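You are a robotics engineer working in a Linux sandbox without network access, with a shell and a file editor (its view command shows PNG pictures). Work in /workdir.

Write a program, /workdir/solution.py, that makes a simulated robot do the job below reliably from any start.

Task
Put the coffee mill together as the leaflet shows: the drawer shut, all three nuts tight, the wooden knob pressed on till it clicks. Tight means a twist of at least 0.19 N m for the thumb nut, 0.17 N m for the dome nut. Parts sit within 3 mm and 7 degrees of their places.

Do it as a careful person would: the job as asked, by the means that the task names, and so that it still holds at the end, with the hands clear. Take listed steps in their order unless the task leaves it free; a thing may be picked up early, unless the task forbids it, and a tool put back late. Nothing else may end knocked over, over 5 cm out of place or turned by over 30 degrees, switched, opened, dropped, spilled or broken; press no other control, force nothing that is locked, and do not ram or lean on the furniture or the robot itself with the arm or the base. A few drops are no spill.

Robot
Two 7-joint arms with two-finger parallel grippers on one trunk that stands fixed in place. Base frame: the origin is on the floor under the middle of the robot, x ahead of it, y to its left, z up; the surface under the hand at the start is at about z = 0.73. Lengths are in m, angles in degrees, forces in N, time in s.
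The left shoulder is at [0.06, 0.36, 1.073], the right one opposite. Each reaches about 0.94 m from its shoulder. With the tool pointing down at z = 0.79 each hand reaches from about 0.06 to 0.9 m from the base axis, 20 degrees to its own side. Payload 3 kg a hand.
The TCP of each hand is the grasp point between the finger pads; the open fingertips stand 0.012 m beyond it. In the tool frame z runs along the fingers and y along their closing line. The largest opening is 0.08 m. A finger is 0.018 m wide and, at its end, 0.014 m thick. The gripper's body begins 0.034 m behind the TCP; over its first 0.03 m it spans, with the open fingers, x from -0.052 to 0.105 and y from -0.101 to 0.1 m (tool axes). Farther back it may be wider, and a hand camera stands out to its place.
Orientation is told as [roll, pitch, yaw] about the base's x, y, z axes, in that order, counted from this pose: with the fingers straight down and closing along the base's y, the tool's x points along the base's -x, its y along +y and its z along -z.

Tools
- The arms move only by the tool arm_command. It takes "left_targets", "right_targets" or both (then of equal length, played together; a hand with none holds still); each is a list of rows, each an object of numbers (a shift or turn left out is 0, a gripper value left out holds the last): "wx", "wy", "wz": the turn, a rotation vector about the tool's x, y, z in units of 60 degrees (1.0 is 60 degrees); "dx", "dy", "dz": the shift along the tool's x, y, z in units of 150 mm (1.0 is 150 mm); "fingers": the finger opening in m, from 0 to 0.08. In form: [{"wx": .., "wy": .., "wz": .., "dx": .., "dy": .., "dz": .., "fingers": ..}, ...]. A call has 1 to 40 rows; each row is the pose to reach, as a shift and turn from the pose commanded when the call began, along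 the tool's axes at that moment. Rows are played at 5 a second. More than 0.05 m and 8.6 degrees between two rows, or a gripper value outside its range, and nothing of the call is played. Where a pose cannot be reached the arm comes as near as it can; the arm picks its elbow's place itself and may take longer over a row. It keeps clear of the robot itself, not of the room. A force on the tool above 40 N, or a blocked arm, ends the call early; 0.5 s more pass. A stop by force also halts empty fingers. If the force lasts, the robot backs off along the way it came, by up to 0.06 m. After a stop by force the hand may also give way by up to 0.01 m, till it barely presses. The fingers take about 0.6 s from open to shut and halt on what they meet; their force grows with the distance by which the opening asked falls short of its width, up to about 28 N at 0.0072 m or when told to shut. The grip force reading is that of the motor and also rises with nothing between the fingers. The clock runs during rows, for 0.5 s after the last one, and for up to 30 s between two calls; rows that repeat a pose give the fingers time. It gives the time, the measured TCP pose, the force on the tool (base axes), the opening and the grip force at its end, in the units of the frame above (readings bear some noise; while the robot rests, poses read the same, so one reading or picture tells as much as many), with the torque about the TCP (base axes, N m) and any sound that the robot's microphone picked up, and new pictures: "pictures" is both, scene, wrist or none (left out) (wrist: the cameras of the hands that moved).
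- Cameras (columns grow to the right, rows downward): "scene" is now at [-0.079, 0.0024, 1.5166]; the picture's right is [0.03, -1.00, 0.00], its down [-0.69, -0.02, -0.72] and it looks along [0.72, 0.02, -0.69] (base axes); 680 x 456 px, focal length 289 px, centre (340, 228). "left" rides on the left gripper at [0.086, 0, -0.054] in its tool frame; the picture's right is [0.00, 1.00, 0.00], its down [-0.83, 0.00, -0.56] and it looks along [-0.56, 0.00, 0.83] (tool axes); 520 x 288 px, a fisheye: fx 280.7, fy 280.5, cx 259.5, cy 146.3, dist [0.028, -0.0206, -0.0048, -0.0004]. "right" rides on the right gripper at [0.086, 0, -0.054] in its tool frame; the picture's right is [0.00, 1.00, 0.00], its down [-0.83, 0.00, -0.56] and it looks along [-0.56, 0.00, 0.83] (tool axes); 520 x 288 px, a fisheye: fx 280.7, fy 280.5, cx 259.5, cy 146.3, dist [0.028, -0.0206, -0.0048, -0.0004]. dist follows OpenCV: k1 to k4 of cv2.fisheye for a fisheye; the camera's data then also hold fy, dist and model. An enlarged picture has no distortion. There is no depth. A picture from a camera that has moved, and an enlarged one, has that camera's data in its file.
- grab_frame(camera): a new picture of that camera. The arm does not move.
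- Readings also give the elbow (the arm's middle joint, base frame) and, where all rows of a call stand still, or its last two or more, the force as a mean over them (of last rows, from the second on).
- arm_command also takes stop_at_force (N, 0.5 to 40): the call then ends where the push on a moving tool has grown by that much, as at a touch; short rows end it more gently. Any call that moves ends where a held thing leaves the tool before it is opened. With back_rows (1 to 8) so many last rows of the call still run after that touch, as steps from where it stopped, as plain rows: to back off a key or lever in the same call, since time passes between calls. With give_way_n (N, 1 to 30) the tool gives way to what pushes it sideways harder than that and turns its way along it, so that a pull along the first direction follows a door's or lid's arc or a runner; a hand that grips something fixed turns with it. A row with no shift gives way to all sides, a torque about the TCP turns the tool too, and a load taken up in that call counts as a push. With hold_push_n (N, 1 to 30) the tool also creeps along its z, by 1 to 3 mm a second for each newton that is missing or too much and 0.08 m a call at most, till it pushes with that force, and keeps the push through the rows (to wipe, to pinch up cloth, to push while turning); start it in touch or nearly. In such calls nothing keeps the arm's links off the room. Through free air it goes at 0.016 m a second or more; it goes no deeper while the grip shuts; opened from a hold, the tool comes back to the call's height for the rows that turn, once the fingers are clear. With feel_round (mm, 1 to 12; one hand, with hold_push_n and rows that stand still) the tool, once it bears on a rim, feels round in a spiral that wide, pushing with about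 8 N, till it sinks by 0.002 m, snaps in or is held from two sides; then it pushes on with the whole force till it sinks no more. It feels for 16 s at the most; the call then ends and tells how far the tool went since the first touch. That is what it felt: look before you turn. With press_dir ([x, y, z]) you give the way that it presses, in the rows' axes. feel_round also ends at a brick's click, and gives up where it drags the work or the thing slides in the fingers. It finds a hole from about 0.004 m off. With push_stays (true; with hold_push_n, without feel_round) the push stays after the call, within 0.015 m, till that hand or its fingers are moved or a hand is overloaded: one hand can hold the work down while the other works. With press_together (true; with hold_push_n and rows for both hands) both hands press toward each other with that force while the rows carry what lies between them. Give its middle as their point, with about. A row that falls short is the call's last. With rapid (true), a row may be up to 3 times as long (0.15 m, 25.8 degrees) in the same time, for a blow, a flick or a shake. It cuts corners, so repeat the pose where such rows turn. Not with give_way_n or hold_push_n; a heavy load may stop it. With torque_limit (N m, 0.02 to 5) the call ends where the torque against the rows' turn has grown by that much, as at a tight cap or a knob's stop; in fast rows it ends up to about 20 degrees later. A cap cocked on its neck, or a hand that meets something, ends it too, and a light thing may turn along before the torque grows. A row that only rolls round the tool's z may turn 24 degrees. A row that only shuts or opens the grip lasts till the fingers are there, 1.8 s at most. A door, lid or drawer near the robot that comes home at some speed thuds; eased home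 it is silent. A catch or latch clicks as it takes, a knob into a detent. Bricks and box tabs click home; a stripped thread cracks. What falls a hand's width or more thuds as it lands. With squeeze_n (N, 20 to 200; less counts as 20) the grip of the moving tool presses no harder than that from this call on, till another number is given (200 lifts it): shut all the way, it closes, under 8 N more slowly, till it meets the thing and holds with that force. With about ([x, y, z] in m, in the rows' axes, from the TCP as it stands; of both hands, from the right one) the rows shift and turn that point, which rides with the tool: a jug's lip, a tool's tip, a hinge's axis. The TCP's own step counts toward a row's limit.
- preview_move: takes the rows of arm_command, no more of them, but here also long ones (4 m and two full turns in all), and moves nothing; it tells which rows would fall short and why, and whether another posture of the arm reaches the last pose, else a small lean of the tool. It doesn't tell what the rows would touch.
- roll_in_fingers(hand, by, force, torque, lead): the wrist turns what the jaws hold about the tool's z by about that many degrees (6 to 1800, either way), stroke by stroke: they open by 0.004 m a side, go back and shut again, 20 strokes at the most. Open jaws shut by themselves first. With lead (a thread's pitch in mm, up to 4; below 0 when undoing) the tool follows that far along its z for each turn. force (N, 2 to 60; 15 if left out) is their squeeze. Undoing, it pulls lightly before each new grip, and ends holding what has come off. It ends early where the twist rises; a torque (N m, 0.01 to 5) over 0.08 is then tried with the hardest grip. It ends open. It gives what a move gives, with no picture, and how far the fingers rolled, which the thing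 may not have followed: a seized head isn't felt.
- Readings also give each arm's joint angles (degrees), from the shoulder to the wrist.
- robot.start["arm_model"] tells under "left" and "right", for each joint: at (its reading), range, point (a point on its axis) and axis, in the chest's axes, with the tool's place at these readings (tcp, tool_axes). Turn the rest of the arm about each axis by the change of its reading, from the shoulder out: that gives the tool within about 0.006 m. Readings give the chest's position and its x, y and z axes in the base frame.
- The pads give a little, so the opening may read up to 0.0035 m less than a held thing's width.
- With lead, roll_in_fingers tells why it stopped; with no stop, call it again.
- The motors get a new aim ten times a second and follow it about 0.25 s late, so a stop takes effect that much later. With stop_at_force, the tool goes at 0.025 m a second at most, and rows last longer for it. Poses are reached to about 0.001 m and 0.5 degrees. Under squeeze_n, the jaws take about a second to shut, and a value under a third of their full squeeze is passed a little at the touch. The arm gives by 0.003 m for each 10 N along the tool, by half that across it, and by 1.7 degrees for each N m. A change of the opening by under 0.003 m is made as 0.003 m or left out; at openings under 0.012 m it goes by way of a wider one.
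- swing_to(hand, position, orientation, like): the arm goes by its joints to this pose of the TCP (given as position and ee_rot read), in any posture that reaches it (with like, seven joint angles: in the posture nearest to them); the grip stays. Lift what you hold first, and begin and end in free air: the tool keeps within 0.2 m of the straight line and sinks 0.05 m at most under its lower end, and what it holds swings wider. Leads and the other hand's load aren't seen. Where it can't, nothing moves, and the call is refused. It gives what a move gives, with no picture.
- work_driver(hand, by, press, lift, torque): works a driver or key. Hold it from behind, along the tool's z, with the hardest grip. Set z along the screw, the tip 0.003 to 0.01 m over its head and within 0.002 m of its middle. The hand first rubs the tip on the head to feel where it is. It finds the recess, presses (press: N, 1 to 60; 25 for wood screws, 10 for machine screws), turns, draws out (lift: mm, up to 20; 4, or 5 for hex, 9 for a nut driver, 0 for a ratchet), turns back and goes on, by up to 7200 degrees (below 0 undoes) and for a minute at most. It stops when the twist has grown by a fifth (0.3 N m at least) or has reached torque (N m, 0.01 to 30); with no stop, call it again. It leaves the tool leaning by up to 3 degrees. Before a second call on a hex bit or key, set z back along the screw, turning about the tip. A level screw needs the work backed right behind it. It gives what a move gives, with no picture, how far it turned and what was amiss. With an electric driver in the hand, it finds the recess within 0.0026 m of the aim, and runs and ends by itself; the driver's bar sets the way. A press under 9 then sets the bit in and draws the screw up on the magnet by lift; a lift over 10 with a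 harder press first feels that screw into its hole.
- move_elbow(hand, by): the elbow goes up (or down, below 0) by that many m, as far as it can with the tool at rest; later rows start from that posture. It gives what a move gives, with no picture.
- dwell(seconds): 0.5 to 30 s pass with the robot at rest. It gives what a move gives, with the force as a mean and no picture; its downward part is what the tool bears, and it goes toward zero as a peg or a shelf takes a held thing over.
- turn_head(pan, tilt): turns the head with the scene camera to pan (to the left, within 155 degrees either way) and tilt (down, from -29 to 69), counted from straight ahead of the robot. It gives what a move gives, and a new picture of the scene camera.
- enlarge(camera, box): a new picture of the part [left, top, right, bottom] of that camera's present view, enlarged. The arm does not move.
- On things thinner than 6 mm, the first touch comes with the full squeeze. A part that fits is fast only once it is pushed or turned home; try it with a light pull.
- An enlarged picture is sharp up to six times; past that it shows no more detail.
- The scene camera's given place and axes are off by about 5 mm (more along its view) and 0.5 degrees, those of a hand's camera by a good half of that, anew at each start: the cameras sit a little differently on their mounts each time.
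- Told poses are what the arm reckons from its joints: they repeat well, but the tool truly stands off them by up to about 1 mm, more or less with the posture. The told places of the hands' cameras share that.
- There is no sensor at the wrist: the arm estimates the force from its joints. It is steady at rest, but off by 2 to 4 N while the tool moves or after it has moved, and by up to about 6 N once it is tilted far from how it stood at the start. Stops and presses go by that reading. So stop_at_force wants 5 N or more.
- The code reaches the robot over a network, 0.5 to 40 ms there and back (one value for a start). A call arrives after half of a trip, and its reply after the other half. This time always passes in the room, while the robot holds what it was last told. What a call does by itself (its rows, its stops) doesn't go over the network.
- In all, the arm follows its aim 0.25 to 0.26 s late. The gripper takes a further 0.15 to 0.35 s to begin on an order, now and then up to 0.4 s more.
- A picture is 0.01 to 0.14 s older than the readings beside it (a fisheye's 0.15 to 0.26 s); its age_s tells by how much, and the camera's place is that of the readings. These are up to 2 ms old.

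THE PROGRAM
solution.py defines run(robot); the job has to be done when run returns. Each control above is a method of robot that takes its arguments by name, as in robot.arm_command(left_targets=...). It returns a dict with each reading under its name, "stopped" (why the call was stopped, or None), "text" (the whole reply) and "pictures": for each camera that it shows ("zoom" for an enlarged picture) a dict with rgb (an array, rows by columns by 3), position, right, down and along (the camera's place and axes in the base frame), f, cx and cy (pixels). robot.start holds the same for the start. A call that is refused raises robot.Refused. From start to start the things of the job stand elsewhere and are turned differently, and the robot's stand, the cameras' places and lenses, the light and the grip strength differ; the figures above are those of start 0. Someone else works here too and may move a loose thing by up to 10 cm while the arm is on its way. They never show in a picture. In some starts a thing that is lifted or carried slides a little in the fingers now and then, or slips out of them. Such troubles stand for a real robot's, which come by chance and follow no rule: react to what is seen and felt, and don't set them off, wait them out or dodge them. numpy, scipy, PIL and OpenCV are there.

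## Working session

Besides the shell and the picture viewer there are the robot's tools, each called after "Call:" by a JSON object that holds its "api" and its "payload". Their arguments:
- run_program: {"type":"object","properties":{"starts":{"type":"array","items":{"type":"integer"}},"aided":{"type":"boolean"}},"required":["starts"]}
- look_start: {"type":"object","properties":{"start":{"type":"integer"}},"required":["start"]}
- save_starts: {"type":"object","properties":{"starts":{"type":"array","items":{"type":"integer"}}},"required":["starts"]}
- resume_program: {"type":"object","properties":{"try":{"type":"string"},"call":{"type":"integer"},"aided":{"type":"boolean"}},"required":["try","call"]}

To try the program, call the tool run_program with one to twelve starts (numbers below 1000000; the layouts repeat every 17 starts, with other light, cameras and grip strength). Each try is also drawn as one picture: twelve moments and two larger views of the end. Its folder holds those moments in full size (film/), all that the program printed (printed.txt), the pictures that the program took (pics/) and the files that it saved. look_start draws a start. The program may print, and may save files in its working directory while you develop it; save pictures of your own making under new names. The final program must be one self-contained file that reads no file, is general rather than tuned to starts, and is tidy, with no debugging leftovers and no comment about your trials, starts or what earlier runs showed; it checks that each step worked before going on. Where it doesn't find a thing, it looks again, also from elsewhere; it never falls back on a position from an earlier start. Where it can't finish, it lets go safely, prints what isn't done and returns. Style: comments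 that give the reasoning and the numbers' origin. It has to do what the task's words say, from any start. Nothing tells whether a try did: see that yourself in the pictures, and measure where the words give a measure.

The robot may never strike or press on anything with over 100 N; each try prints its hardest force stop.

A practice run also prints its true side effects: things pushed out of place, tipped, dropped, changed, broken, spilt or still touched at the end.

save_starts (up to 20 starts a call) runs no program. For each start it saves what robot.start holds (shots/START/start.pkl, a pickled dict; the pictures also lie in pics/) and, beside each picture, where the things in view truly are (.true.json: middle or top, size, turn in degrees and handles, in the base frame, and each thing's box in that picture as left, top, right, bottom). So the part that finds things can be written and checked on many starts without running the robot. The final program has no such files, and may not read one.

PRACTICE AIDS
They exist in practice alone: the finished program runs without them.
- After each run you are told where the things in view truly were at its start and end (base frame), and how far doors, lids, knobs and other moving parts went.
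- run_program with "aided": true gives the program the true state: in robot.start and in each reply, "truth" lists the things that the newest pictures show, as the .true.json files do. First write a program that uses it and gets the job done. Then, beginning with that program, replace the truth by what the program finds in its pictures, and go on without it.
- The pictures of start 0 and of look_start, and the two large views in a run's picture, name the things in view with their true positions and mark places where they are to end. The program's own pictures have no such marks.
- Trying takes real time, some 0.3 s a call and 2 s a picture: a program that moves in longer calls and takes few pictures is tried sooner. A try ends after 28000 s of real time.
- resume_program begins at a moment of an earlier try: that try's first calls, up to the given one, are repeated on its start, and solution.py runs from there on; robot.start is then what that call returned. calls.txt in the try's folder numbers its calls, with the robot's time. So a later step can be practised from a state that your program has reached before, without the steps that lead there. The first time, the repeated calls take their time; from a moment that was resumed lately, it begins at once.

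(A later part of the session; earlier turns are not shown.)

```bash
cd /workdir; cat src/60_bench.py
```

```text
# ------------------------------------------------------------------ the bench

TABLE_FRONT = 0.53  # x of its edge
FOUND = 0.4  # merit from which a part counts as seen in a plan
FAR_LEANS = (0, 15, -20, -35, -46)  # for merely moving a part; at -46 the arm reaches farthest


class Hold:
    """A way to take a part: the TCP's place in its frame, its width there and how much wider the jaws open (mm).

    across: the hand's yaws in the part's frame (None if any will do).
    """

    def __init__(self, point, width, spare=16, across=None):
        self.point, self.across = np.array(point) * MM, across
        self.width, self.opening = width * MM, (width + spare) * MM


class Grip:
    """A hand's pose on a hold, in the part's frame."""

    def __init__(self, hand, hold, pose):
        self.hand, self.hold, self.pose = hand, hold, pose


class Part:
    """holds: the first serves to fit it, with the hand at one of the leans; the others only to move it.

    cover: the share of its picture that has its material's hue (upright steel faces mirror the table).
    falls: the tilts at which its profile lets it lie; waist: how far from its foot (mm) it is then taken.
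    """

    def __init__(self, name, shape, material, *holds, leans=(0,), cover=0.7, falls=(), waist=0):
        self.name, self.shape, self.holds, self.leans = name, shape, holds, leans
        self.material, self.cover, self.waist = material, cover, waist * MM * UP
        tilted = [Pose(R=turn([0, tilt, 0])) for tilt in falls]
        self.rests = [Pose()] + [pose.raised(-pose.at(shape.hull)[:, 2].min()) for pose in tilted]
        self.base = self.place = None  # once it is in the mill, its place is counted from the case
        self.goal = None  # where it is let go in the mill, counted likewise
        self.lost = True  # its pose, if it has one, is then only the last that was known
        self.held = self.done = False

    @property
    def pose(self):
        return self.base.pose @ self.place if self.base else self.place

    @pose.setter
    def pose(self, pose):
        self.place = self.base.pose.inverse() @ pose if self.base else pose

    def rest_on(self, base, pose):
        self.base = base
        self.pose = pose

    @property
    def middle(self):
        return self.pose.at(self.shape.middle)

    @property
    def top(self):
        return float(self.pose.at(self.shape.hull)[:, 2].max())

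    @property
    def fallen(self):
        return self.pose.tilt > 30


def headroom(points, floor=TABLE):
    """How far the points keep above the table, or before its edge."""
    return float(np.maximum(points[:, 2] - floor, TABLE_FRONT - points[:, 0]).min())


def off_the_table(pose):
    """A hand's pose, raised if need be: leaning, a corner of the fingertip hangs lower than its end did."""
    return pose.raised(max(0, TABLE + 1.5 * MM - pose.at(hand_points(0)[len(HAND_BODY):])[:, 2].min()))


def room(points, things):
    """The least distance from the points to a thing (shape, pose); 0.1 m if it is more."""
    low, high, least = points.min(axis=0), points.max(axis=0), 0.1
    for shape, pose in things:
        middle = pose.at(shape.middle)
        if np.linalg.norm(middle - np.clip(middle, low, high)) < shape.radius + least:
            least = min(least, shape.distance(pose.local(points)))
    return least


def apart(shape, pose, things):
    """The least distance between a shape and the things."""
    return min([room(pose.at(shape.hull), things)] + [room(at.at(other.hull), [(shape, pose)]) for other, at in things])


def hand_room(hand, poses, points, things):
    """The least room round these points of a hand, and round its forearm, at these poses."""
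    wrists = np.array([hand.wrist(pose, bend) for pose in poses for bend in (0, 0.8)])
    forearm = np.vstack([wrists + along * unit(hand.shoulder - wrists) for along in (0, 0.06, 0.12, 0.18)])
    return min(room(np.vstack([pose.at(points) for pose in poses]), things), room(forearm, things) - 0.06)


def find_grips(hand, part, pose, things, fitting=True):
    """The grips that a hand has on a part at this pose, the best first: to fit it, or just to move it."""
    found = []
    for hold in [] if pose.tilt > 30 else part.holds[:1] if fitting else part.holds:
        radial = heading(pose.p - hand.shoulder)
        yaws = radial + np.arange(0, 360, 15) if hold.across is None else pose.yaw + np.array(hold.across)
        points = hand_points(hold.opening)
        for lean, yaw in grid(part.leans if fitting else FAR_LEANS, yaws):
            grip = off_the_table(stance(pose.at(hold.point), yaw, lean))
            if not hand.reaches(grip) and not fitting:  # the last 6 mm are won with the fingertips
                grip = grip @ Pose(6 * MM * UP * (hold.width > 0.02))
            if hand.reaches(grip, STRETCH if fitting else FULL_STRETCH):
                free = hand_room(hand, [grip, grip.raised(30 * MM)], points, things)
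                strain = abs(wrap(yaw + 25 * hand.outward)) * 0.02 + abs(lean) * 0.1 + 8 * (not hand.reaches(grip))
                if free > 4 * MM:
                    found.append((strain - min(free / MM, 15), Grip(hand, hold, pose.inverse() @ grip)))
    return [grip for _, grip in sorted(found, key=lambda row: row[0])]


class Bench:
    """Where the parts are, and the ways between them."""

    def __init__(self):
        # The fingertips end 12 mm under the TCP: 1.5 mm over the table, or 1 mm over a shoulder.
        # The case is taken between its bore and its right side, the drawer by its left wall.
        self.case = Part("case", CASE, WOOD, Hold((0, -44.5, 89), 49, 11, [0]))
        self.drawer = Part("drawer", DRAWER, WOOD, Hold((28, 51.85, 36), 5, across=[0]), leans=(15,))
        self.ring_burr = Part("ring burr", RING_BURR, STEEL, Hold((0, 0, 29.5), 53.7), falls=(70, 180), waist=22)
        self.cone_burr = Part("cone burr", CONE_BURR, STEEL, Hold((0, 0, 88), 10), cover=0.08, falls=(96.6,), waist=42)
        # The spindle comes up 42 mm over the hopper's grip: only a leaning palm lets it pass.
        self.hopper = Part("hopper", HOPPER, WOOD, Hold((0, 0, 50), 30.4, 6, [0, 180]), leans=(-36,))
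        self.thumb_nuts = [Part("thumb nut", THUMB_NUT, BRASS, Hold((0, 0, 19), 24), falls=(66, 90, 180), waist=18)
                           for _ in STUDS]
        self.bush = Part("brass bush", BUSH, BRASS, Hold((0, 0, 19), 22), falls=(53, 90, 180), waist=12)
        self.setting_ring = Part("setting ring", SETTING_RING, STEEL, Hold((0, 0, 13.5), 34))
        self.collar = Part("steel collar", COLLAR, STEEL, Hold((0, 0, 13.5), 18), falls=(90,), waist=9)
        self.crank = Part("crank", CRANK, STEEL, Hold((0, -22, 13.5), 17.6, across=[90]), Hold((0, -CRANK_THROW, 25), 7.8))
        self.dome_nut = Part("dome nut", DOME_NUT, STEEL, Hold((0, 0, 15), 24.4), falls=(61, 90, 180), waist=15)
        self.knob = Part("wooden knob", KNOB, WOOD, Hold((0, 0, 30), 28.2), falls=(78.5,), waist=27)
        self.parts = [self.case, self.drawer, self.ring_burr, self.cone_burr, self.hopper, *self.thumb_nuts,
                      self.bush, self.setting_ring, self.collar, self.crank, self.dome_nut, self.knob]
        self.site = None  # where the case is to stand

    def standing(self, *skip):
        return [part for part in self.parts if not (part.lost or part.held or part in skip)]

    def things(self, *skip):
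        return [(part.shape, part.pose) for part in self.standing(*skip)]

    def identify(self, plans, fallen):
        """Finds the lost parts in the plans, the large ones first; also on their sides if they may have fallen."""
        missing = [part for part in self.parts if part.lost]
        groups = [[part] for part in missing if not part.shape.round] + [[part for part in missing if part.shape.round]]
        for group in groups:
            sightings, riders = [], [part for part in self.parts if part.base in group]
            for plan in plans:
                plan.screen(self.things(*riders))
                for shape, part in {part.shape: part for part in group}.items():
                    for rest in part.rests if fallen else part.rests[:1]:
                        sightings += [(merit, shape, pose, plan) for merit, pose in plan.seek(part, rest)]
                if len(group) == 1 and any(row[0] > 0.75 for row in sightings):
                    break

            def votes(sighting):  # small parts can pass for one another in one view, but not in two
                _, shape, pose, _ = sighting
                same = [row for row in sightings if row[1] is shape and flat(row[2].p - pose.p) < 14 * MM
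                        and row[2].R[:, 2] @ pose.R[:, 2] > 0.95]
                return sighting[0] + shape.round * sum(
                    max([0] + [row[0] for row in same if row[3] is plan]) for plan in plans if plan is not sighting[3])

            for merit, shape, pose, _ in sorted(sightings, key=lambda row: (-round(votes(row), 3), -row[0])):
                for part in group:
                    if merit > FOUND and part.shape is shape and part.lost and apart(shape, pose, self.things(*riders)) > -3 * MM:
                        part.pose, part.lost = pose, False

    def confirm(self, plans, reach):
        """Fits the loose parts to the plans anew; those that are no longer there are lost.

        A lost part is taken back only on better evidence, and not at all if it can fall over.
        """
        for part in self.parts:
            if part.pose and not (part.base or part.held or part.lost and part.rests[1:]):
                for plan in plans:
                    plan.screen(self.things(part))
                rated = [plan.rate(part, part.pose, reach) for plan in plans if plan.shows(part.shape, part.pose)]
                if rated:
                    merit, pose = max(rated, key=lambda row: row[0])
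                    part.lost = merit < FOUND + 0.2 * part.lost
                    if not part.lost:
                        part.pose = pose

    def free_round(self, hand, poses, gap):
        """The least room round a hand and its load at these poses. A lost part may stand anywhere."""
        points = hand_points(gap)
        if hand.part:
            points = np.vstack([points, hand.held.at(hand.part.shape.hull)])
        floor = max([TABLE] + [part.top for part in self.parts if part.lost and part.pose])
        return min(hand_room(hand, poses, points, self.things()), *(headroom(pose.at(points), floor) for pose in poses))

    def travel(self, hand, goal, rest=0, fingers=None):
        """Up, across and down, no higher than it takes to pass 15 mm clear of everything."""
        gap = max(hand.gap, fingers or 0)

        def clear(poses, level):
            return self.free_round(hand, [pose.raised(level - pose.p[2]) for pose in poses], gap) > 15 * MM

        way = [hand.aim, *hand.between(hand.aim, goal.raised(hand.aim.p[2] - goal.p[2]), 20 * MM)]
        levels = max(hand.aim.p[2], goal.p[2]) + np.arange(0, 0.25, 0.015)
        level = next((level for level in levels if clear(way, level)), levels[-1])
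        path = [way[0].raised(level - way[0].p[2]), goal.raised(level - goal.p[2]), goal]
        # A load goes slowly and stays low till it has to rise, so that it comes to no harm if it is dropped.
        for k in range(len(way) - 1 if hand.part else 0, 0, -1):
            path[0] = way[k].raised(level - way[k].p[2])
            while level - 0.015 >= hand.aim.p[2] and clear(way[:k + 1], level - 0.015):
                level -= 0.015
            path[:0] = [way[k - 1].raised(level - way[k].p[2]), way[k].raised(level - way[k].p[2])]
        if path[0].p[2] > hand.aim.p[2] + 0.1 * MM and not hand.go(path[0]):
            raise Trouble("a hand met something on its way up")
        hand.raise_elbow()
        stride = (20 if hand.part else 40) * MM
        for poses in path[1:], [goal]:  # after a wide turn of the wrist the arm may need a second go
            if not hand.go(*poses, stride=stride, rest=rest, fingers=fingers):
                break
            if hand.miss(goal)[0] < 6 * MM:
                return
            if hand.miss(goal)[0] > 20 * MM:
                break
        raise Trouble("a hand did not get where it was sent")

    def park(self, hand):
        """Takes a hand to its own side; one with a load stays low over the table."""
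        home = stance([0.48, 0.33 * hand.outward, 1.0], 0)
        if hand.part:
            home = Pose([0.62, 0.33 * hand.outward, TABLE + 0.1], hand.aim.R)
        if hand.miss(home)[0] > 0.01:
            self.travel(hand, home)

    # The case stands at the limit of both arms' reach, so it is first brought to a site near
    # the table's front edge, square to the robot; the drawer then comes in from over that edge.

    def in_the_way(self, part, site, hands):
        """Whether a part has to be moved before the mill grows at the site."""
        if apart(part.shape, part.pose, [(CASE, site), (DRAWER, site.shifted([-0.19, 0, 0]))]) < 12 * MM:
            return True
        things = self.things(part, self.case, self.drawer)
        now, then = (any(find_grips(hand, part, part.pose, things + mill, False) for hand in hands)
                     for mill in ([], self.mill_at(site, part)))
        return now and not then

    def mill_at(self, site, part):
        """The bulk of the mill by the time that a part's turn comes."""
        later = self.parts.index(part) > self.parts.index(self.cone_burr)
        return [(CASE, site)] + [(CONE_BURR, site.raised(0.063))] * later

    def choose_site(self, hands):
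        """Picks the site that asks for the fewest parts to be moved."""
        costs = []
        for x, y in grid(TABLE_FRONT + np.array([0.1, 0.12, 0.14]), np.arange(-0.04, 0.101, 0.01)):
            site, cost = upright([x, y, TABLE]), 3 * abs(y - 0.03) + 3 * abs(x - 0.65)
            for part in self.standing(self.case, self.drawer):
                if flat(part.middle - site.p) < 0.24:
                    things = self.things(part, self.case, self.drawer) + self.mill_at(site, part)
                    gap = apart(part.shape, part.pose, [(CASE, site)])
                    cost += gap < 12 * MM or not any(find_grips(hand, part, part.pose, things) for hand in hands)
                    cost += 5 * max(0, 0.06 - gap)
            costs.append((cost, site))
        self.site = min(costs, key=lambda row: row[0])[1]

    def free_spot(self, part, grip, takers):
        """The nearest place where this grip can set a part down, and one of the takers take it to fit it."""
        others = self.things(part)
        mill = [] if self.case.done else self.mill_at(self.site, self.knob)
        things = others + mill
        spots = grid(np.arange(0.57, 0.78, 0.02), np.arange(-0.38, 0.381, 0.02), [TABLE])
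        # A long part is set square to the robot, which is how its holds are easiest to reach.
        yaws = part.pose.yaw + np.array([0, 40, -40]) if part.shape.round else [0.0]
        for spot in sorted(spots, key=lambda spot: flat(spot - part.pose.p)):
            for pose in (upright(spot, yaw) for yaw in yaws):
                held = pose @ grip.pose
                if (pose.at(part.shape.hull)[:, 0].min() > TABLE_FRONT + 0.025 and grip.hand.reaches(held)
                        and apart(part.shape, pose, things) > 35 * MM
                        and hand_room(grip.hand, [held, held.raised(0.03)], hand_points(grip.hold.opening), others) > 0.01
                        and any(len(find_grips(hand, part, pose, things)) > 3 * part.shape.round for hand in takers)):
                    return pose
        return None

    def ways_up(self, part, hand):
        """The ways for a hand to raise a fallen part by a quarter turn or so, as (lean, grip, pose).

        The hand ends leaning far, so the part is set down at the table's edge, with the hand out over the floor.
        """
        shape, things, hold = part.shape, self.things(part), part.holds[0]
        points, on_its_head = hand_points(hold.opening), part.pose.tilt > 135
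        tops = np.arange(0, 180, 30) if on_its_head else [heading(part.pose.R[:, 2])]
        taken = things + ([] if self.case.done or not self.site else self.mill_at(self.site, part))
        for top, side, lean in grid(tops, [1, -1], FAR_LEANS):
            there = off_the_table(stance(part.pose.at(part.waist), top + 180 * (side < 0), lean))
            if (not hand.reaches(there, FULL_STRETCH) or shape.distance(part.pose.local(there.at(HAND_BODY))) < 0
                    or hand_room(hand, [there, there.raised(0.03)], points, things) < 4 * MM):
                continue
            held, lean = there.inverse() @ part.pose, lean + side * (90 if on_its_head else part.pose.tilt)
            for y in sorted(hand.outward * np.arange(0.1, 0.39, 0.02), key=lambda y: abs(y - part.pose.p[1])):
                edge = stance([TABLE_FRONT + 0.03, y, TABLE], 180 * (lean < 0), lean)
                edge = off_the_table(edge.raised(TABLE - (edge @ held).at(shape.hull)[:, 2].min()))
                if (abs(lean) < 95 and hand.reaches(edge) and headroom(edge.at(HAND_BODY)) > 4 * MM
                        and apart(shape, edge @ held, taken) > 30 * MM and hand_room(hand, [edge], points, things) > 0.01):
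                    yield abs(lean), Grip(hand, hold, held.inverse()), edge @ held
                    break
```

```bash
cd /workdir; cat src/70_handling.py
```

```text
# ------------------------------------------------------- measuring and taking

LOOK_REST = 4  # rows at rest before a picture: the arm lags by 0.26 s, and so does the camera
SEATED = 2.5 * MM  # under the 3 mm that the task allows, and half the height of the lowest rim that a part can catch on
MOUNT_SPREAD = (3, 3, 4, 0.4, 0.4, 0.4)
BAND = 0.2  # y of the middle of the left half of the work
# Stations (x, y, z, yaw, lean) from which a hand's camera sees a band of the table, y counted from its
# middle: from the front and from outside; then from inside and from behind, which shows what the mill hides.
SURVEY = (((0.65, 0, 1.05, 0, -10), (0.72, 0.06, 1.03, -70, -14)),
          ((0.72, -0.06, 1.05, 60, -14), (0.82, -0.02, 1.04, -170, -20)))


class Handler:
    def __init__(self, robot):
        self.link = Link(robot)
        self.hands = self.left, self.right = Hand(self.link, "left"), Hand(self.link, "right")
        self.bench = Bench()

    def use(self, hand):
        """Gets the other hand out of this one's way."""
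        self.bench.park(self.left if hand is self.right else self.right)

    def empty_hands(self):
        return [hand for hand in (self.right, self.left) if not hand.part]

    def scan(self, hand, band, stations):
        """Plans of a band of the table, from those of the stations that the hand reaches; all as for the left hand."""
        plans, side = [], hand.outward
        middle, half = np.array([TABLE_FRONT + 0.22, band * side]), np.array([0.22, 0.23])
        for x, y, z, yaw, lean in stations:
            station = stance([x, (band + y) * side, z], yaw * side, lean)
            if hand.reaches(station, FULL_STRETCH):
                self.bench.travel(hand, station, rest=LOOK_REST, fingers=WIDE)
                tiles = [hand.look(spot, 0.145) for spot in grid([0.63, 0.85], (band + np.array([-0.1, 0.12])) * side, [TABLE])]
                plans.append(Plan(tiles, middle - half, middle + half))
        return plans

    def survey(self, near=None):
        """Looks over the table with the empty hands, from more sides while a part is missing. Gives the plans.

        near: where a lost part was last; the first looks are centred on that.
        """
        bench, plans = self.bench, {hand: [] for hand in self.empty_hands()}
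        for stations, spot in [(stations, near) for stations in SURVEY] + [(SURVEY[0], None)] * (near is not None):
            untouched = not any(part.pose for part in bench.parts)
            for hand in plans:
                band = BAND if spot is None else spot[1] * hand.outward
                if band > -0.12:
                    if not untouched:
                        self.use(hand)
                    plans[hand] += self.scan(hand, np.clip(band, 0, 0.32), stations)
            every = sum(plans.values(), [])
            bench.confirm(every, 3)
            bench.identify(every, not untouched)
            if not any(part.lost for part in bench.parts):
                break
        return plans

    def sight(self, hand, part, margin=6 * MM, focus=None):
        """A view of a part, or of the ball (middle, radius) of it that matters."""
        middle, radius = focus or (part.middle, part.shape.radius)
        return hand.look(middle, radius + margin, self.bench.things(part))

    def sights(self, hand, part, stations, fingers=None, focus=None):
        views = []
        for station in stations:
            self.bench.travel(hand, station, rest=LOOK_REST, fingers=fingers)
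            views.append(self.sight(hand, part, focus=focus))
        return views

    def hover(self, hand, point, least):
        """The lowest level, from `least` up, at which the hand can turn right round over a point."""
        for level in least + np.arange(0, 0.2, 0.005):
            poses = [stance([*point[:2], level], yaw) for yaw in range(0, 360, 20)]
            if self.bench.free_round(hand, poses, hand.gap) > 16 * MM:
                break
        return level

    def both_sides(self, hand, point, least, yaw):
        """Two stations over a point, the second at this yaw. From two sides, height and distance come apart."""
        level, yaw = self.hover(hand, point, least), hand.unwound(yaw)
        other = yaw - 140 * np.sign(yaw + 30 * hand.outward + 0.1)
        other = np.clip(other * -hand.outward, -70, 200) * -hand.outward
        return [stance([*point[:2], level], angle) for angle in (other, yaw)]

    def abreast(self, hand, station, aside):
        """A station, after those so far to its left and right that the hand can get to."""
        sides = [station @ Pose([0, shift, 0]) for shift in (aside, -aside)]
        return [side for side in sides if hand.reaches(side, FULL_STRETCH)
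                and self.bench.free_round(hand, [side], WIDE) > 10 * MM] + [station]

    def calibrate(self, hand, part):
        """Finds how the camera sits on its mount, from views of one part from all round, near and far."""
        views = []
        level = self.hover(hand, part.middle, part.top + 25 * MM)
        for yaw, back, aside, up in ((-65, 0, 0, 0), (15, 25, 30, 0), (95, 0, 0, 0), (175, 25, -30, 0), (70, 30, 0, 80)):
            turned = stance([*part.middle[:2], level + up * MM], -yaw * hand.outward)
            self.bench.travel(hand, turned @ Pose([back * MM, aside * MM, 0]), rest=LOOK_REST)
            views.append(self.sight(hand, part, 12 * MM))
        # A first guess: the camera's error shifts the part by the same way in the hand's frame in all views.
        seen = [view.settle(part.shape, part.pose, 14).p[:2] - part.pose.p[:2] for view in views]
        shares = [np.c_[np.eye(2), (view.camera.R @ hand.eye.R.T)[:2, :2]] for view in views]
        shift, error = np.linalg.lstsq(np.vstack(shares), np.concatenate(seen), rcond=None)[0].reshape(2, 2)
        rough = Pose(hand.eye.R.T @ [*-error, 0])
        for view in views:
            view.camera = view.camera @ rough
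        fit = fit_shape(views, part.shape, part.pose.shifted([*shift, 0]), (4, 4, 0, 0.1, 0.1, 3), 4, MOUNT_SPREAD)
        if not fit.sure:
            raise Astray(part)
        part.pose, hand.eye = upright(fit.pose.p, fit.pose.yaw), hand.eye @ rough @ fit.mount
        return rough @ fit.mount

    def refit(self, part, views, reach=4, rise=0.5):
        """Fits a part to the views; it may be off by reach (mm and degrees), and by rise in height."""
        spread = (reach, reach, rise, 0, 0, reach)
        start = views[0].settle(part.shape, part.pose, 2 * reach)
        fit = max((fit_shape(views, part.shape, pose, spread, within) for pose, within in ((start, 2), (part.pose, reach))),
                  key=lambda fit: sum(fit.support))
        if not fit.sure:
            raise Astray(part)
        part.pose, part.lost = fit.pose, False

    def measure(self, hand, part, stations, fingers=None, focus=None, **limits):
        self.refit(part, self.sights(hand, part, stations, fingers, focus), **limits)

    def unmoved(self, hand, part):
        """Whether one look from where the hand is shows a part within 2 mm of where it was."""
        view = self.sight(hand, part)
        fit = fit_shape([view], part.shape, part.pose, (2, 2, 1, 0, 0, 1), 2)
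        return fit.sure and view.across(part.shape, fit.pose, part.pose) < 2 * MM

    def check_load(self, hand):
        """Looks whether the held part has slid in the fingers, and notes how it sits. Tells whether it was made out."""
        shape, held = hand.part.shape, hand.held
        view = hand.look(hand.load.at(shape.middle), shape.radius + 8 * MM, self.bench.things())
        view.camera, view.screens = hand.eye, [(other, hand.pose.inverse() @ pose) for other, pose in view.screens]
        spread = (1, 1, 1, 1, 2, 2)
        # Between flat pads a part can slide in x and z, and swing about the closing line.
        swung = [held.swung([0, pitch, 0], np.zeros(3)) for pitch in np.arange(-18, 19, 3 if shape.radius < 30 * MM else 1.5)]
        stayed = fit_shape([view], shape, held, spread, 1.5)
        slid = best_fit([view], shape, swung, grid(np.arange(-10, 11), [0], np.arange(-14, 9)) * MM, spread, 1.5)
        fit = slid if slid.support[0] > stayed.support[0] + 0.05 else stayed
        # The picture and the grip agree to 1 mm, and to a degree more for a long part.
        if fit.sure and view.across(shape, fit.pose, held) > 1 * MM + 0.015 * shape.radius:
            hand.held = fit.pose
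        return fit.sure

    def take(self, part, grip, lift=15 * MM):
        """Measures a part, grips it and lifts it."""
        hand, hold = grip.hand, grip.hold
        self.use(hand)
        goal = part.pose @ grip.pose
        if goal.tilt < 1 and part.shape.round:
            stations = self.both_sides(hand, part.middle, part.top + 30 * MM, goal.yaw)
        else:
            stations = self.abreast(hand, goal.raised(part.top + 70 * MM - goal.p[2]), 60 * MM)
        self.measure(hand, part, stations, hold.opening)
        goal = part.pose @ grip.pose
        # A last look from just above, in case someone has moved it meanwhile.
        self.bench.travel(hand, goal.raised(part.top + 20 * MM - goal.p[2]), rest=LOOK_REST)
        if not self.unmoved(hand, part):
            raise Astray(part)
        if hand.go(goal, stride=5 * MM, stop_at_force=8) or hand.miss(goal)[0] < 2 * MM:
            hand.trim(goal)
            hand.set_fingers(0.0, 6)
        if abs(hand.gap - hold.width) > 4 * MM:
            hand.set_fingers(hold.opening, 4)
            raise Astray(part)
        held = hand.pose.inverse() @ part.pose
        part.held, hand.part, hand.grip = True, part, grip
        hand.held = held.shifted([0, -held.at(hold.point)[1], 0])  # the jaws draw it to their middle
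        hand.go(goal.raised(lift), stride=8 * MM)

    def relay(self, part, takers):
        """Moves a part to a place where one of the takers can take it to fit it."""
        if part.fallen:
            return self.stand_up(part)
        things = self.bench.things(part)
        for hand in sorted(self.empty_hands(), key=lambda hand: flat(part.middle - hand.shoulder)):
            for grip in find_grips(hand, part, part.pose, things, fitting=False)[:4]:
                spot = self.bench.free_spot(part, grip, takers)
                if spot:
                    self.take(part, grip)
                    return self.set_down(hand, spot)
        raise Trouble(f"no hand can get at the {part.name}")

    def stand_up(self, part):
        """Sets a fallen part on its foot; one that stands on its head is first laid on its side."""
        ways = [way for hand in self.empty_hands() for way in self.bench.ways_up(part, hand)]
        if not ways:
            raise Trouble(f"the {part.name} has fallen where no hand can raise it")
        _, grip, pose = min(ways, key=lambda way: way[0])
        self.take(part, grip)
        self.set_down(grip.hand, pose)
        if pose.tilt > 30:
            raise Astray(part)

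    def grip_for(self, part, hand):
        """The grip with which a hand is to fit a part, which is first brought within its reach."""
        for _ in range(4):
            if part.lost:
                raise Astray(part)
            for grip in find_grips(hand, part, part.pose, self.bench.things(part)):
                return grip
            self.relay(part, [hand])
        raise Trouble(f"the {part.name} cannot be brought within reach")

    def fetch(self, part, hand):
        if hand.part is not part:
            self.take(part, self.grip_for(part, hand))

    def let_go(self, hand):
        hand.unload()
        hand.set_fingers(hand.grip.hold.opening, 4)
        hand.go(hand.aim.raised(40 * MM), stride=15 * MM, rest=LOOK_REST)

    def lower(self, hand, seat, *entries):
        """Sinks the held part to `seat`, lining it up just before each height (mm) at which it enters something.

        Tells whether it got there.
        """
        for entry in entries:
            if not hand.go(hand.bearing(seat, entry + 2), stride=5 * MM, stop_at_force=8):
                break
            hand.trim(hand.bearing(seat, entry + 2), hand.held.p)
        # The force reads up to 4 N off once the arm moves, so a first stop may be a false one.
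        for force in 6, 9:
            hand.go(hand.bearing(seat, -1.5), stride=3 * MM, stop_at_force=force)
            if hand.load.p[2] - seat.p[2] < SEATED - (force == 6) * MM:
                return True
        return False

    def peck(self, hand, seat):
        """Tries a part that has caught on a rim a little to each side, lifted each time so that it drags nothing."""
        for aside, angle in grid([0.9, 1.8], np.arange(0, 360, 60)):
            height = (hand.load.p[2] - seat.p[2]) / MM
            hand.go(hand.aim.raised(3 * MM))
            if self.lower(hand, seat.shifted(yawed(angle + 30 * aside) @ [aside * MM, 0, 0]), height + 1):
                return True
        return False

    def set_down(self, hand, pose):
        part = hand.part
        self.bench.travel(hand, hand.bearing(pose, 20), rest=LOOK_REST)
        self.check_load(hand)
        self.lower(hand, pose)
        self.let_go(hand)
        part.pose = upright([*part.pose.p[:2], TABLE], part.pose.yaw)

    def put_back(self, hand):
        """Sets the held part down on the table, where it was taken if there is still room."""
        part, bench = hand.part, self.bench
        free = apart(part.shape, part.pose, bench.things()) > 10 * MM
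        spot = part.pose if free else bench.free_spot(part, hand.grip, [hand])
        if not spot:
            raise Trouble(f"there is no room to set the {part.name} down")
        self.use(hand)
        self.set_down(hand, spot)
```

```bash
cd /workdir; cat src/80_steps.py
```

```text
# ----------------------------------------------------------- the leaflet's steps
# Heights are in mm over the case's foot, as measured on the parts and on the finished mill.

RING_SEAT, CONE_SEAT, HOPPER_SEAT, NUT_SEAT, STUD_TIP = 69, 63, 85, 90, 101
BUSH_SEAT, SETTING_SEAT, COLLAR_SEAT, CRANK_SEAT, DOME_SEAT = 127, 140, 148, 158.5, 166.5
SHOULDER, SQUARE_TOP, SPINDLE_TIP = 159, 166.3, 177  # of the spindle
DRAWER_SEAT = (-65, 0, 10)
NUT_OPENING = 31 * MM  # the nuts are 24 mm across
PITCH = 1 * MM
TIGHT = 0.23  # N m: a fifth more than the task asks, and well under the 0.35 that turns the mill on the table


class Job(Handler):
    def seat(self, x, y, z, yaw=0):
        return self.bench.case.pose @ upright(np.array([x, y, z]) * MM, yaw)

    def on_spindle(self, z):
        return self.bench.cone_burr.pose.at(UP * (z - CONE_SEAT) * MM)

    def inspect(self, hand, part, spread=(1, 1, 3, 0, 0, 0)):
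        """Looks whether a part in the mill sits where it was put; if in doubt, from two more sides."""
        def seated(views):
            fit = fit_shape(views, part.shape, part.pose, spread, 2.5)
            return fit.sure and np.linalg.norm(fit.pose.p - part.pose.p) < 2.5 * MM

        if not seated([self.sight(hand, part)]):
            stations = self.both_sides(hand, part.middle, part.top + 30 * MM, -30 * hand.outward)
            if not seated(self.sights(hand, part, stations)):
                raise Trouble(f"the {part.name} does not sit in its place")

    def put(self, hand, part, locate, seat, *entries):
        """Fetches a part and lowers it onto `seat()`, which rests on what `locate(hand)` measures.

        The mill is measured with the empty hand, which sees more of it, and again if the part catches.
        """
        self.use(hand)
        locate(hand)
        self.fetch(part, [hand])
        for _ in range(3):
            self.bench.travel(hand, hand.bearing(seat(), entries[0] + 17), rest=LOOK_REST)
            if not self.unmoved(hand, self.bench.case, 3):
                self.find_case(hand)
            elif self.slid(hand):  # one picture does not tell its new place finely enough
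                break
            else:
                if self.lower(hand, seat(), *entries):
                    return seat()
                hand.go(rest=2, hold_push_n=6, feel_round=2)
                hand.go(hand.aim.raised(seat().p[2] - hand.load.p[2] - 1 * MM), stride=3 * MM, stop_at_force=6)
                if hand.load.p[2] - seat().p[2] < SEATED:
                    return seat()
                hand.go(hand.aim.raised((entries[0] + 17) * MM + seat().p[2] - hand.load.p[2]), stride=5 * MM)
            locate(hand)
        raise Askew(hand)

    def install(self, hand, part, locate, seat, *entries):
        """Puts a part on and lets it go; if it is on already, only measures the mill anew."""
        if part.base:
            self.use(hand)
            locate(hand)
        else:
            place = self.put(hand, part, locate, seat, *entries)
            self.let_go(hand)
            part.rest_on(self.bench.case, place)

    def facing(self, hand, point, yaw):
        """The pose of the held round part at a point, with the hand at this yaw."""
        return upright(point, yaw + hand.held.yaw)

    def get_ready(self):
        """Finds the parts, and how the two cameras sit on the hands."""
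        bench = self.bench
        plans = self.survey()
        for hand, part in (self.left, bench.drawer), (self.right, bench.ring_burr):
            if not part.pose:
                raise Astray(part)
            if hand.eye is hand.told_eye:
                self.use(hand)
                mount = self.calibrate(hand, part)
                for plan in plans[hand]:
                    plan.remount(mount)
        bench.confirm(sum(plans.values(), []), 6)

    def place_case(self):
        bench, case = self.bench, self.bench.case
        for part in case, bench.drawer:
            if not part.pose:
                raise Astray(part)
        if not self.right.part:
            bench.choose_site(self.hands)
            for part in bench.standing(case, bench.drawer):
                if bench.in_the_way(part, bench.site, self.hands):
                    self.relay(part, self.hands)
            # There is seldom room to put the drawer aside, so the left hand keeps it meanwhile.
            self.fetch(bench.drawer, [self.left])
            grips = find_grips(self.right, case, case.pose, bench.things(case), fitting=False)
            if not grips:
                raise Trouble("the case is out of reach")
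            self.take(case, grips[0])
        self.set_down(self.right, bench.site)

    def fit_drawer(self):
        """The drawer has 0.6 mm of play a side, so it goes in with its left corner first."""
        bench, case, drawer = self.bench, self.bench.case, self.bench.drawer
        hand = self.left
        if not drawer.base:
            self.fetch(drawer, [hand])
            self.use(hand)

            def corner(x, y, yaw=0, z=12.5):  # the hand's pose that puts that corner here, 2.5 mm off the floor
                return hand.bearing(self.seat(x, y, z, yaw) @ Pose([-114.1 * MM, -54.35 * MM, 0]))

            self.measure(hand, case, [corner(54, 54, z=142), corner(4, 54, z=122)])
            bench.travel(hand, corner(-90, 52, -4), rest=LOOK_REST)
            self.slid(hand)
            hand.go(corner(-69, 52, -4), stride=8 * MM, rest=1)
            for way in (-60.8, 52, -4), (-60.3, 56.2, -4), (-58, 56, -0.5), (-46, 54.35):
                hand.go(corner(*way), stride=3 * MM, stop_at_force=8)
            # The case slides at 3 N, less than the arm can feel, so the camera tells whether it caught.
            hand.go(rest=LOOK_REST)
            fit = fit_shape([hand.look(self.seat(-65, 0, 50).p, 0.09)], CASE, case.pose, (4, 2, 0.5, 0, 0, 2), 4)
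            if not fit.sure or flat(fit.pose.p - case.pose.p) > 5 * MM:
                hand.go(corner(-90, 54.35), stride=8 * MM)
                raise Astray(case)
            hand.go(corner(4, 54.35), stride=5 * MM, stop_at_force=8)
            hand.go(corner(4, 54.35, z=10))
            drawer.rest_on(case, hand.unload().pose)
            hand.set_fingers(hand.grip.hold.opening, 4)
            hand.go(hand.aim @ Pose(0.04 * UP))

        def pusher(x):  # leaning fingertips on the drawer's knob, which stands 24.5 mm before its origin
            return self.seat(x, 0, 38) @ stance([0, 0, 0], 0, 25)

        hand.go(pusher(-160).raised(0.04), pusher(-160), fingers=0.0, rest=2)
        hand.go(pusher(-102), stride=5 * MM, stop_at_force=8)
        hand.go(pusher(-130), pusher(-130).raised(0.09), rest=LOOK_REST, fingers=WIDE)
        drawer.pose = self.seat(*DRAWER_SEAT)
        self.measure(hand, case, [hand.aim])
        self.inspect(hand, drawer, (3, 1, 1, 0, 0, 1))

    def sharpen_eyes(self):
        """The case is larger and plainer than the parts that the cameras were first set by."""
        for hand in self.hands:
            self.use(hand)
            self.calibrate(hand, self.bench.case)

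    def find_case(self, hand):
        case = self.bench.case
        self.measure(hand, case, self.both_sides(hand, case.pose.p, TABLE + 0.15, -30 * hand.outward))

    def fit_burr(self, part, z, *entries):
        hand = self.right
        self.install(hand, part, self.find_case, lambda: self.facing(hand, self.seat(0, 0, z).p, 30), *entries)
        self.inspect(hand, part)

    def fit_hopper(self):
        hand, hopper, case = self.left, self.bench.hopper, self.bench.case

        def locate(hand):
            over = self.seat(0, 0, HOPPER_SEAT + 160, 45) @ stance([0, 0, 0], 0, hopper.leans[0])
            self.measure(hand, case, [over @ Pose([0, aside, 0]) for aside in (0.09, -0.09, 0)])

        def seat():
            return min((self.seat(0, 0, HOPPER_SEAT, yaw) for yaw in (45, 225)), key=lambda pose: abs(wrap(hand.bearing(pose).yaw)))

        self.install(hand, hopper, locate, seat, SPINDLE_TIP - HOPPER_SEAT, STUD_TIP - HOPPER_SEAT)
        hand.go(hand.aim.raised(30 * MM), rest=LOOK_REST)
        self.inspect(hand, hopper, (2, 2, 2, 0, 0, 2))

    def strokes(self, hand, count):
        """Shuts, turns a quarter clockwise, opens and turns back, so many times: thrice as fast as the arm's own roll."""
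        poses = [hand.aim @ upright([0, 0, 0], -angle) for angle in np.linspace(0, 90, 5)]
        rows = hand.rows(poses[:1], 0.0) + hand.rows(poses[1:]) + hand.rows(poses[-1:], NUT_OPENING) + hand.rows(poses[-2::-1])
        if self.link.call("arm_command", **{hand.side + "_targets": rows * count})["stopped"]:
            hand.aim = hand.pose
            raise Trouble("the hand was stopped while it turned a nut")

    def screw_down(self, hand, nut, seat, yaw):
        """Runs a nut down to the point `seat` and tightens it, with strokes that begin at this yaw."""
        hold, height = nut.holds[0], nut.pose.p[2] - seat[2]
        self.bench.travel(hand, stance(seat + hold.point + (height + 20 * MM) * UP, yaw), fingers=NUT_OPENING)
        for _ in range(14):
            start = stance(seat + hold.point + height * UP, yaw)
            hand.go(start, stride=5 * MM, rest=LOOK_REST, fingers=NUT_OPENING)
            view, heights = self.sight(hand, nut), np.arange(-1, 10, 0.5)[:, None] * MM * UP
            guess = upright(seat + heights[view.match(nut.shape, upright(seat), heights, 0.4 * MM).argmax()])
            fit = fit_shape([view], nut.shape, guess, (0.2, 0.2, 2, 0, 0, 0), 1)
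            if fit.sure:
                height = max(0, fit.pose.p[2] - seat[2])
                nut.pose = upright(seat + height * UP)
            # The camera tells the nut's height to 1 mm. Plain strokes on a seated nut would turn the whole mill.
            count = min(4, int(4 * (height - 1.7 * MM) / PITCH))
            hand.set_fingers(0.0, 1)
            if abs(hand.gap - hold.width) > 4 * MM:
                nut.base = None
                raise Astray(nut)
            if count < 1:
                break
            hand.go(start.raised(-1 * MM))  # a push of 3 N makes the thread take
            self.strokes(hand, count)
            height -= count * PITCH / 4
        else:
            raise Trouble(f"the {nut.name} does not take its thread")
        for _ in range(18):
            # Only the arm's own roll feels the twist finely enough. Longer strokes would swing into the mill.
            reply = self.link.call("roll_in_fingers", hand=hand.side, by=80, force=15, torque=TIGHT)
            hand.aim = hand.pose
            if "torque asked for" in (reply["stopped"] or ""):
                nut.pose = upright(seat)
                hand.go(stance(start.p, hand.aim.yaw), fingers=NUT_OPENING, rest=2)
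                hand.go(hand.aim.raised(30 * MM), stride=10 * MM, rest=LOOK_REST)
                return
            if not self.unmoved(hand, self.bench.case, 5):
                raise Astray(self.bench.case)
            height = max(0, height - PITCH * 80 / 360)
            hand.go(stance(seat + hold.point + height * UP, hand.aim.yaw), fingers=NUT_OPENING, rest=1)
            hand.go(stance(hand.aim.p, yaw), rest=1)
        raise Trouble(f"the {nut.name} does not come tight")

    def fit_thumb_nut(self, nut, stud, turner):
        """The nuts stand on the left, so the left hand sets both on; only the right one can turn the far one."""
        bench, case = self.bench, self.bench.case
        # The strokes swing the hand 45 degrees either way from facing the spindle, clear of the hopper.
        yaw = case.pose.yaw + heading(-np.array(stud)) + 45

        def locate(hand):
            tip = self.seat(*stud, STUD_TIP).p
            self.measure(hand, case, self.both_sides(hand, tip, TABLE + 0.15, yaw), reach=3, focus=(tip, 0.04))

        def seat():  # it drops 5 mm over the stud, and the thread takes it the last 6
            return self.facing(self.left, self.seat(*stud, NUT_SEAT + 6).p, yaw)

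        if not nut.base:
            self.install(self.left, nut, locate, seat, STUD_TIP - NUT_SEAT - 6)
        self.use(turner)
        locate(turner)
        self.screw_down(turner, nut, self.seat(*stud, NUT_SEAT).p, yaw)
        self.measure(turner, case, [turner.aim], reach=3)
        self.inspect(turner, nut)

    def find_spindle(self, hand, yaw=30):
        tip = self.on_spindle(SPINDLE_TIP)
        return self.measure(hand, self.bench.cone_burr, self.both_sides(hand, tip, tip[2] + 0.03, yaw), reach=2,
                            focus=(tip - 15 * MM * UP, 25 * MM))

    def fit_on_spindle(self, part, z):
        hand = self.right
        self.install(hand, part, self.find_spindle, lambda: self.facing(hand, self.on_spindle(z), 30),
                     SPINDLE_TIP - z, SHOULDER - z)
        self.inspect(hand, part)

    def fit_crank(self):
        """The crank goes on whichever way the spindle's square happens to face, and is then turned to the right."""
        case, cone, crank, hand = self.bench.case, self.bench.cone_burr, self.bench.crank, self.right

        def locate(hand):
            views = self.find_spindle(hand, case.pose.yaw + 90)
            for yaws in range(0, 90, 10), None:
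                starts = [upright(cone.pose.p, yaw) for yaw in yaws] if yaws else [cone.pose]
                fits = [fit_shape(views, SQUARE, start, (0.3, 0.3, 0.5, 0, 0, 20), 0.8) for start in starts]
                cone.pose = max(fits, key=lambda fit: sum(fit.support)).pose

        def seat():
            return upright(self.on_spindle(CRANK_SEAT), case.pose.yaw + wrap(cone.pose.yaw - case.pose.yaw, 90))

        if not crank.base:
            place = self.put(hand, crank, locate, seat, SPINDLE_TIP - CRANK_SEAT, SQUARE_TOP - CRANK_SEAT)
            swing = wrap(case.pose.yaw - place.yaw)
            hand.go(*(hand.aim.swung(UP * angle, place.p) for angle in np.linspace(0, swing, 2 + int(abs(swing) / 3))))
            self.let_go(hand)
            crank.rest_on(case, crank.pose)
        self.find_crank(hand)
        if np.linalg.norm(crank.pose.p - self.seat(0, 0, CRANK_SEAT + 1).p) > 4 * MM:
            raise Trouble("the crank does not sit in its place")

    def find_crank(self, hand):
        """Till the dome nut is tight, the crank hangs over the collar's edge by some 11 degrees."""
        crank, hub = self.bench.crank, self.seat(0, 0, CRANK_SEAT).p
        stations = self.both_sides(hand, crank.middle, crank.top + 30 * MM, self.bench.case.pose.yaw + 90)
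        views = self.sights(hand, crank, stations)
        guesses = [upright(hub, crank.pose.yaw + yaw) @ Pose().swung([droop, 0, 0], np.array([0, -9 * MM, 0]))
                   for yaw, droop in grid(np.arange(-20, 21, 2.5), np.arange(0, 14, 3))]
        shifts = grid([-2, 0, 2], [-2, 0, 2], [0]) * MM
        guess = max(guesses, key=lambda pose: sum(view.match(CRANK, pose, shifts, 1.2 * MM) for view in views).max())
        fit = fit_shape(views, CRANK, guess, (2, 2, 2, 2, 2, 2), 3)
        if not fit.sure:
            raise Astray(crank)
        crank.pose = fit.pose

    def fit_dome_nut(self):
        """The spindle turns freely, so the right hand holds the crank, and level, while the left one turns the nut."""
        bench, nut, crank, left, right = self.bench, self.bench.dome_nut, self.bench.crank, self.left, self.right
        if not nut.base:
            self.install(right, nut, self.find_spindle, lambda: self.facing(right, self.on_spindle(DOME_SEAT + 5), 30),
                         SPINDLE_TIP - DOME_SEAT - 5)
        self.use(right)
        self.find_crank(right)
        # Leaning far out, the right hand leaves the left one room.
        grip = stance(np.array([0, -CRANK_THROW, 23]) * MM, 90, 60)
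        bench.travel(right, crank.pose @ grip @ Pose(0.04 * UP), fingers=0.03)
        try:
            if right.go(crank.pose @ grip, stride=5 * MM, stop_at_force=10):
                right.set_fingers(0.0, 6)
            if abs(right.gap - 7 * MM) > 3 * MM:
                raise Trouble("the right hand did not get hold of the crank's pin")
            crank.pose = self.seat(0, 0, CRANK_SEAT)
            right.go(crank.pose @ grip, stride=3 * MM)
            yaw = crank.pose.yaw - 45
            nut.pose = upright(self.seat(0, 0, 0).p + UP * (nut.pose.p[2] - bench.case.pose.p[2]))
            self.measure(left, nut, [stance(nut.pose.p + 0.05 * UP, yaw - back) for back in (90, 0)], WIDE, reach=2, rise=3)
            self.screw_down(left, nut, np.array([*nut.pose.p[:2], self.seat(0, 0, DOME_SEAT).p[2]]), yaw)
        finally:
            right.set_fingers(0.03, 3)
            right.go(right.aim @ Pose(0.05 * UP), stride=10 * MM)
        bench.travel(left, stance(nut.pose.p + [-0.03, 0.2, 0.09], -90))
        self.use(right)
        self.find_crank(right)
        if crank.pose.tilt > 4:
            raise Trouble("the dome nut does not hold the crank level")
        nut.pose = upright(crank.pose.at(8.3 * MM * UP))
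        self.inspect(right, nut)

    def on_pin(self, z):
        """A point of the crank's pin, z mm over the crank's underside."""
        return self.bench.crank.pose.at(np.array([0, -CRANK_THROW, z]) * MM)

    def fit_knob(self):
        bench, knob, left, right = self.bench, self.bench.knob, self.left, self.right
        yaw = bench.crank.pose.yaw + 90
        if not knob.base:  # it slides on freely till 1.3 mm short of the crank's arm
            self.put(right, knob, self.find_crank, lambda: self.facing(right, self.on_pin(8.3 + 4), yaw), 14)
            knob.rest_on(bench.case, right.load)
            self.link.sounds = ""
        if "snap" not in self.link.sounds:
            if not right.part:
                hold = knob.holds[0]
                self.take(knob, Grip(right, hold, stance(hold.point, yaw - knob.pose.yaw)), lift=0)
            self.press_knob()
        self.use(right)
        self.inspect(right, knob, (2, 2, 3, 0, 0, 0))

    def press_knob(self):
        left, right = self.left, self.right
        # The pin stands 19 mm out over the case's foot, so the left hand keeps the mill from tipping.
        rest = self.seat(0, 58, HOPPER_SEAT + 15) @ stance([0, 0, 0], -90, 35)
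        home = right.bearing(upright(self.on_pin(8.3), right.load.yaw))
        try:
            self.bench.travel(left, rest.raised(15 * MM), fingers=0.0)
            left.go(rest.raised(-2 * MM), stride=3 * MM, stop_at_force=8)
            for force in range(6, 31, 4):  # a push fit takes 5 to 25 N
                right.go(rest=8, hold_push_n=force)
                if "snap" in self.link.sounds:
                    break
            right.go(home, stride=2 * MM, rest=1)  # the crank has turned a little under the push
        finally:
            self.let_go(right)
            left.go(left.aim.raised(45 * MM), stride=10 * MM)
        if "snap" not in self.link.sounds:
            raise Trouble("the knob did not click")

    def steps(self):
        """(what it does, the part that it finishes, how)"""
        bench = self.bench
        return [("finding the parts", None, self.get_ready),
                ("setting up the case", bench.case, self.place_case),
                ("shutting the drawer in the case", bench.drawer, self.fit_drawer),
                ("checking the cameras", None, self.sharpen_eyes),
                ("fitting the ring burr", bench.ring_burr, lambda: self.fit_burr(bench.ring_burr, RING_SEAT, 17)),
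                ("fitting the cone burr", bench.cone_burr, lambda: self.fit_burr(bench.cone_burr, CONE_SEAT, 31, 8)),
                ("fitting the hopper", bench.hopper, self.fit_hopper),
                ("tightening the near thumb nut", bench.thumb_nuts[0], lambda: self.fit_thumb_nut(bench.thumb_nuts[0], STUDS["near"], self.left)),
                ("tightening the far thumb nut", bench.thumb_nuts[1], lambda: self.fit_thumb_nut(bench.thumb_nuts[1], STUDS["far"], self.right)),
                ("fitting the brass bush", bench.bush, lambda: self.fit_on_spindle(bench.bush, BUSH_SEAT)),
                ("fitting the setting ring", bench.setting_ring, lambda: self.fit_on_spindle(bench.setting_ring, SETTING_SEAT)),
                ("fitting the steel collar", bench.collar, lambda: self.fit_on_spindle(bench.collar, COLLAR_SEAT)),
                ("fitting the crank", bench.crank, self.fit_crank),
                ("tightening the dome nut", bench.dome_nut, self.fit_dome_nut),
                ("pressing the knob on", bench.knob, self.fit_knob)]

    def recover(self, trouble):
        """Lifts the hands clear; looks for a part that has gone astray, and sets one down that is badly held."""
        for hand in self.hands:
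            if not hand.part:
                hand.set_fingers(max(hand.gap, NUT_OPENING), 3)
            hand.go(hand.aim.raised(30 * MM), stride=10 * MM)
        if isinstance(trouble, Askew):
            self.put_back(trouble.hand)
        if isinstance(trouble, Astray):
            if not trouble.part.base:
                trouble.part.pose = None
            self.survey()

    def attempt(self, step):
        """Does a step, up to five times over."""
        trouble = None
        for _ in range(5):
            try:
                if trouble:
                    print(f"{trouble}; trying again")
                    self.recover(trouble)
                return step()
            except Trouble as error:
                trouble = error
        raise trouble
```

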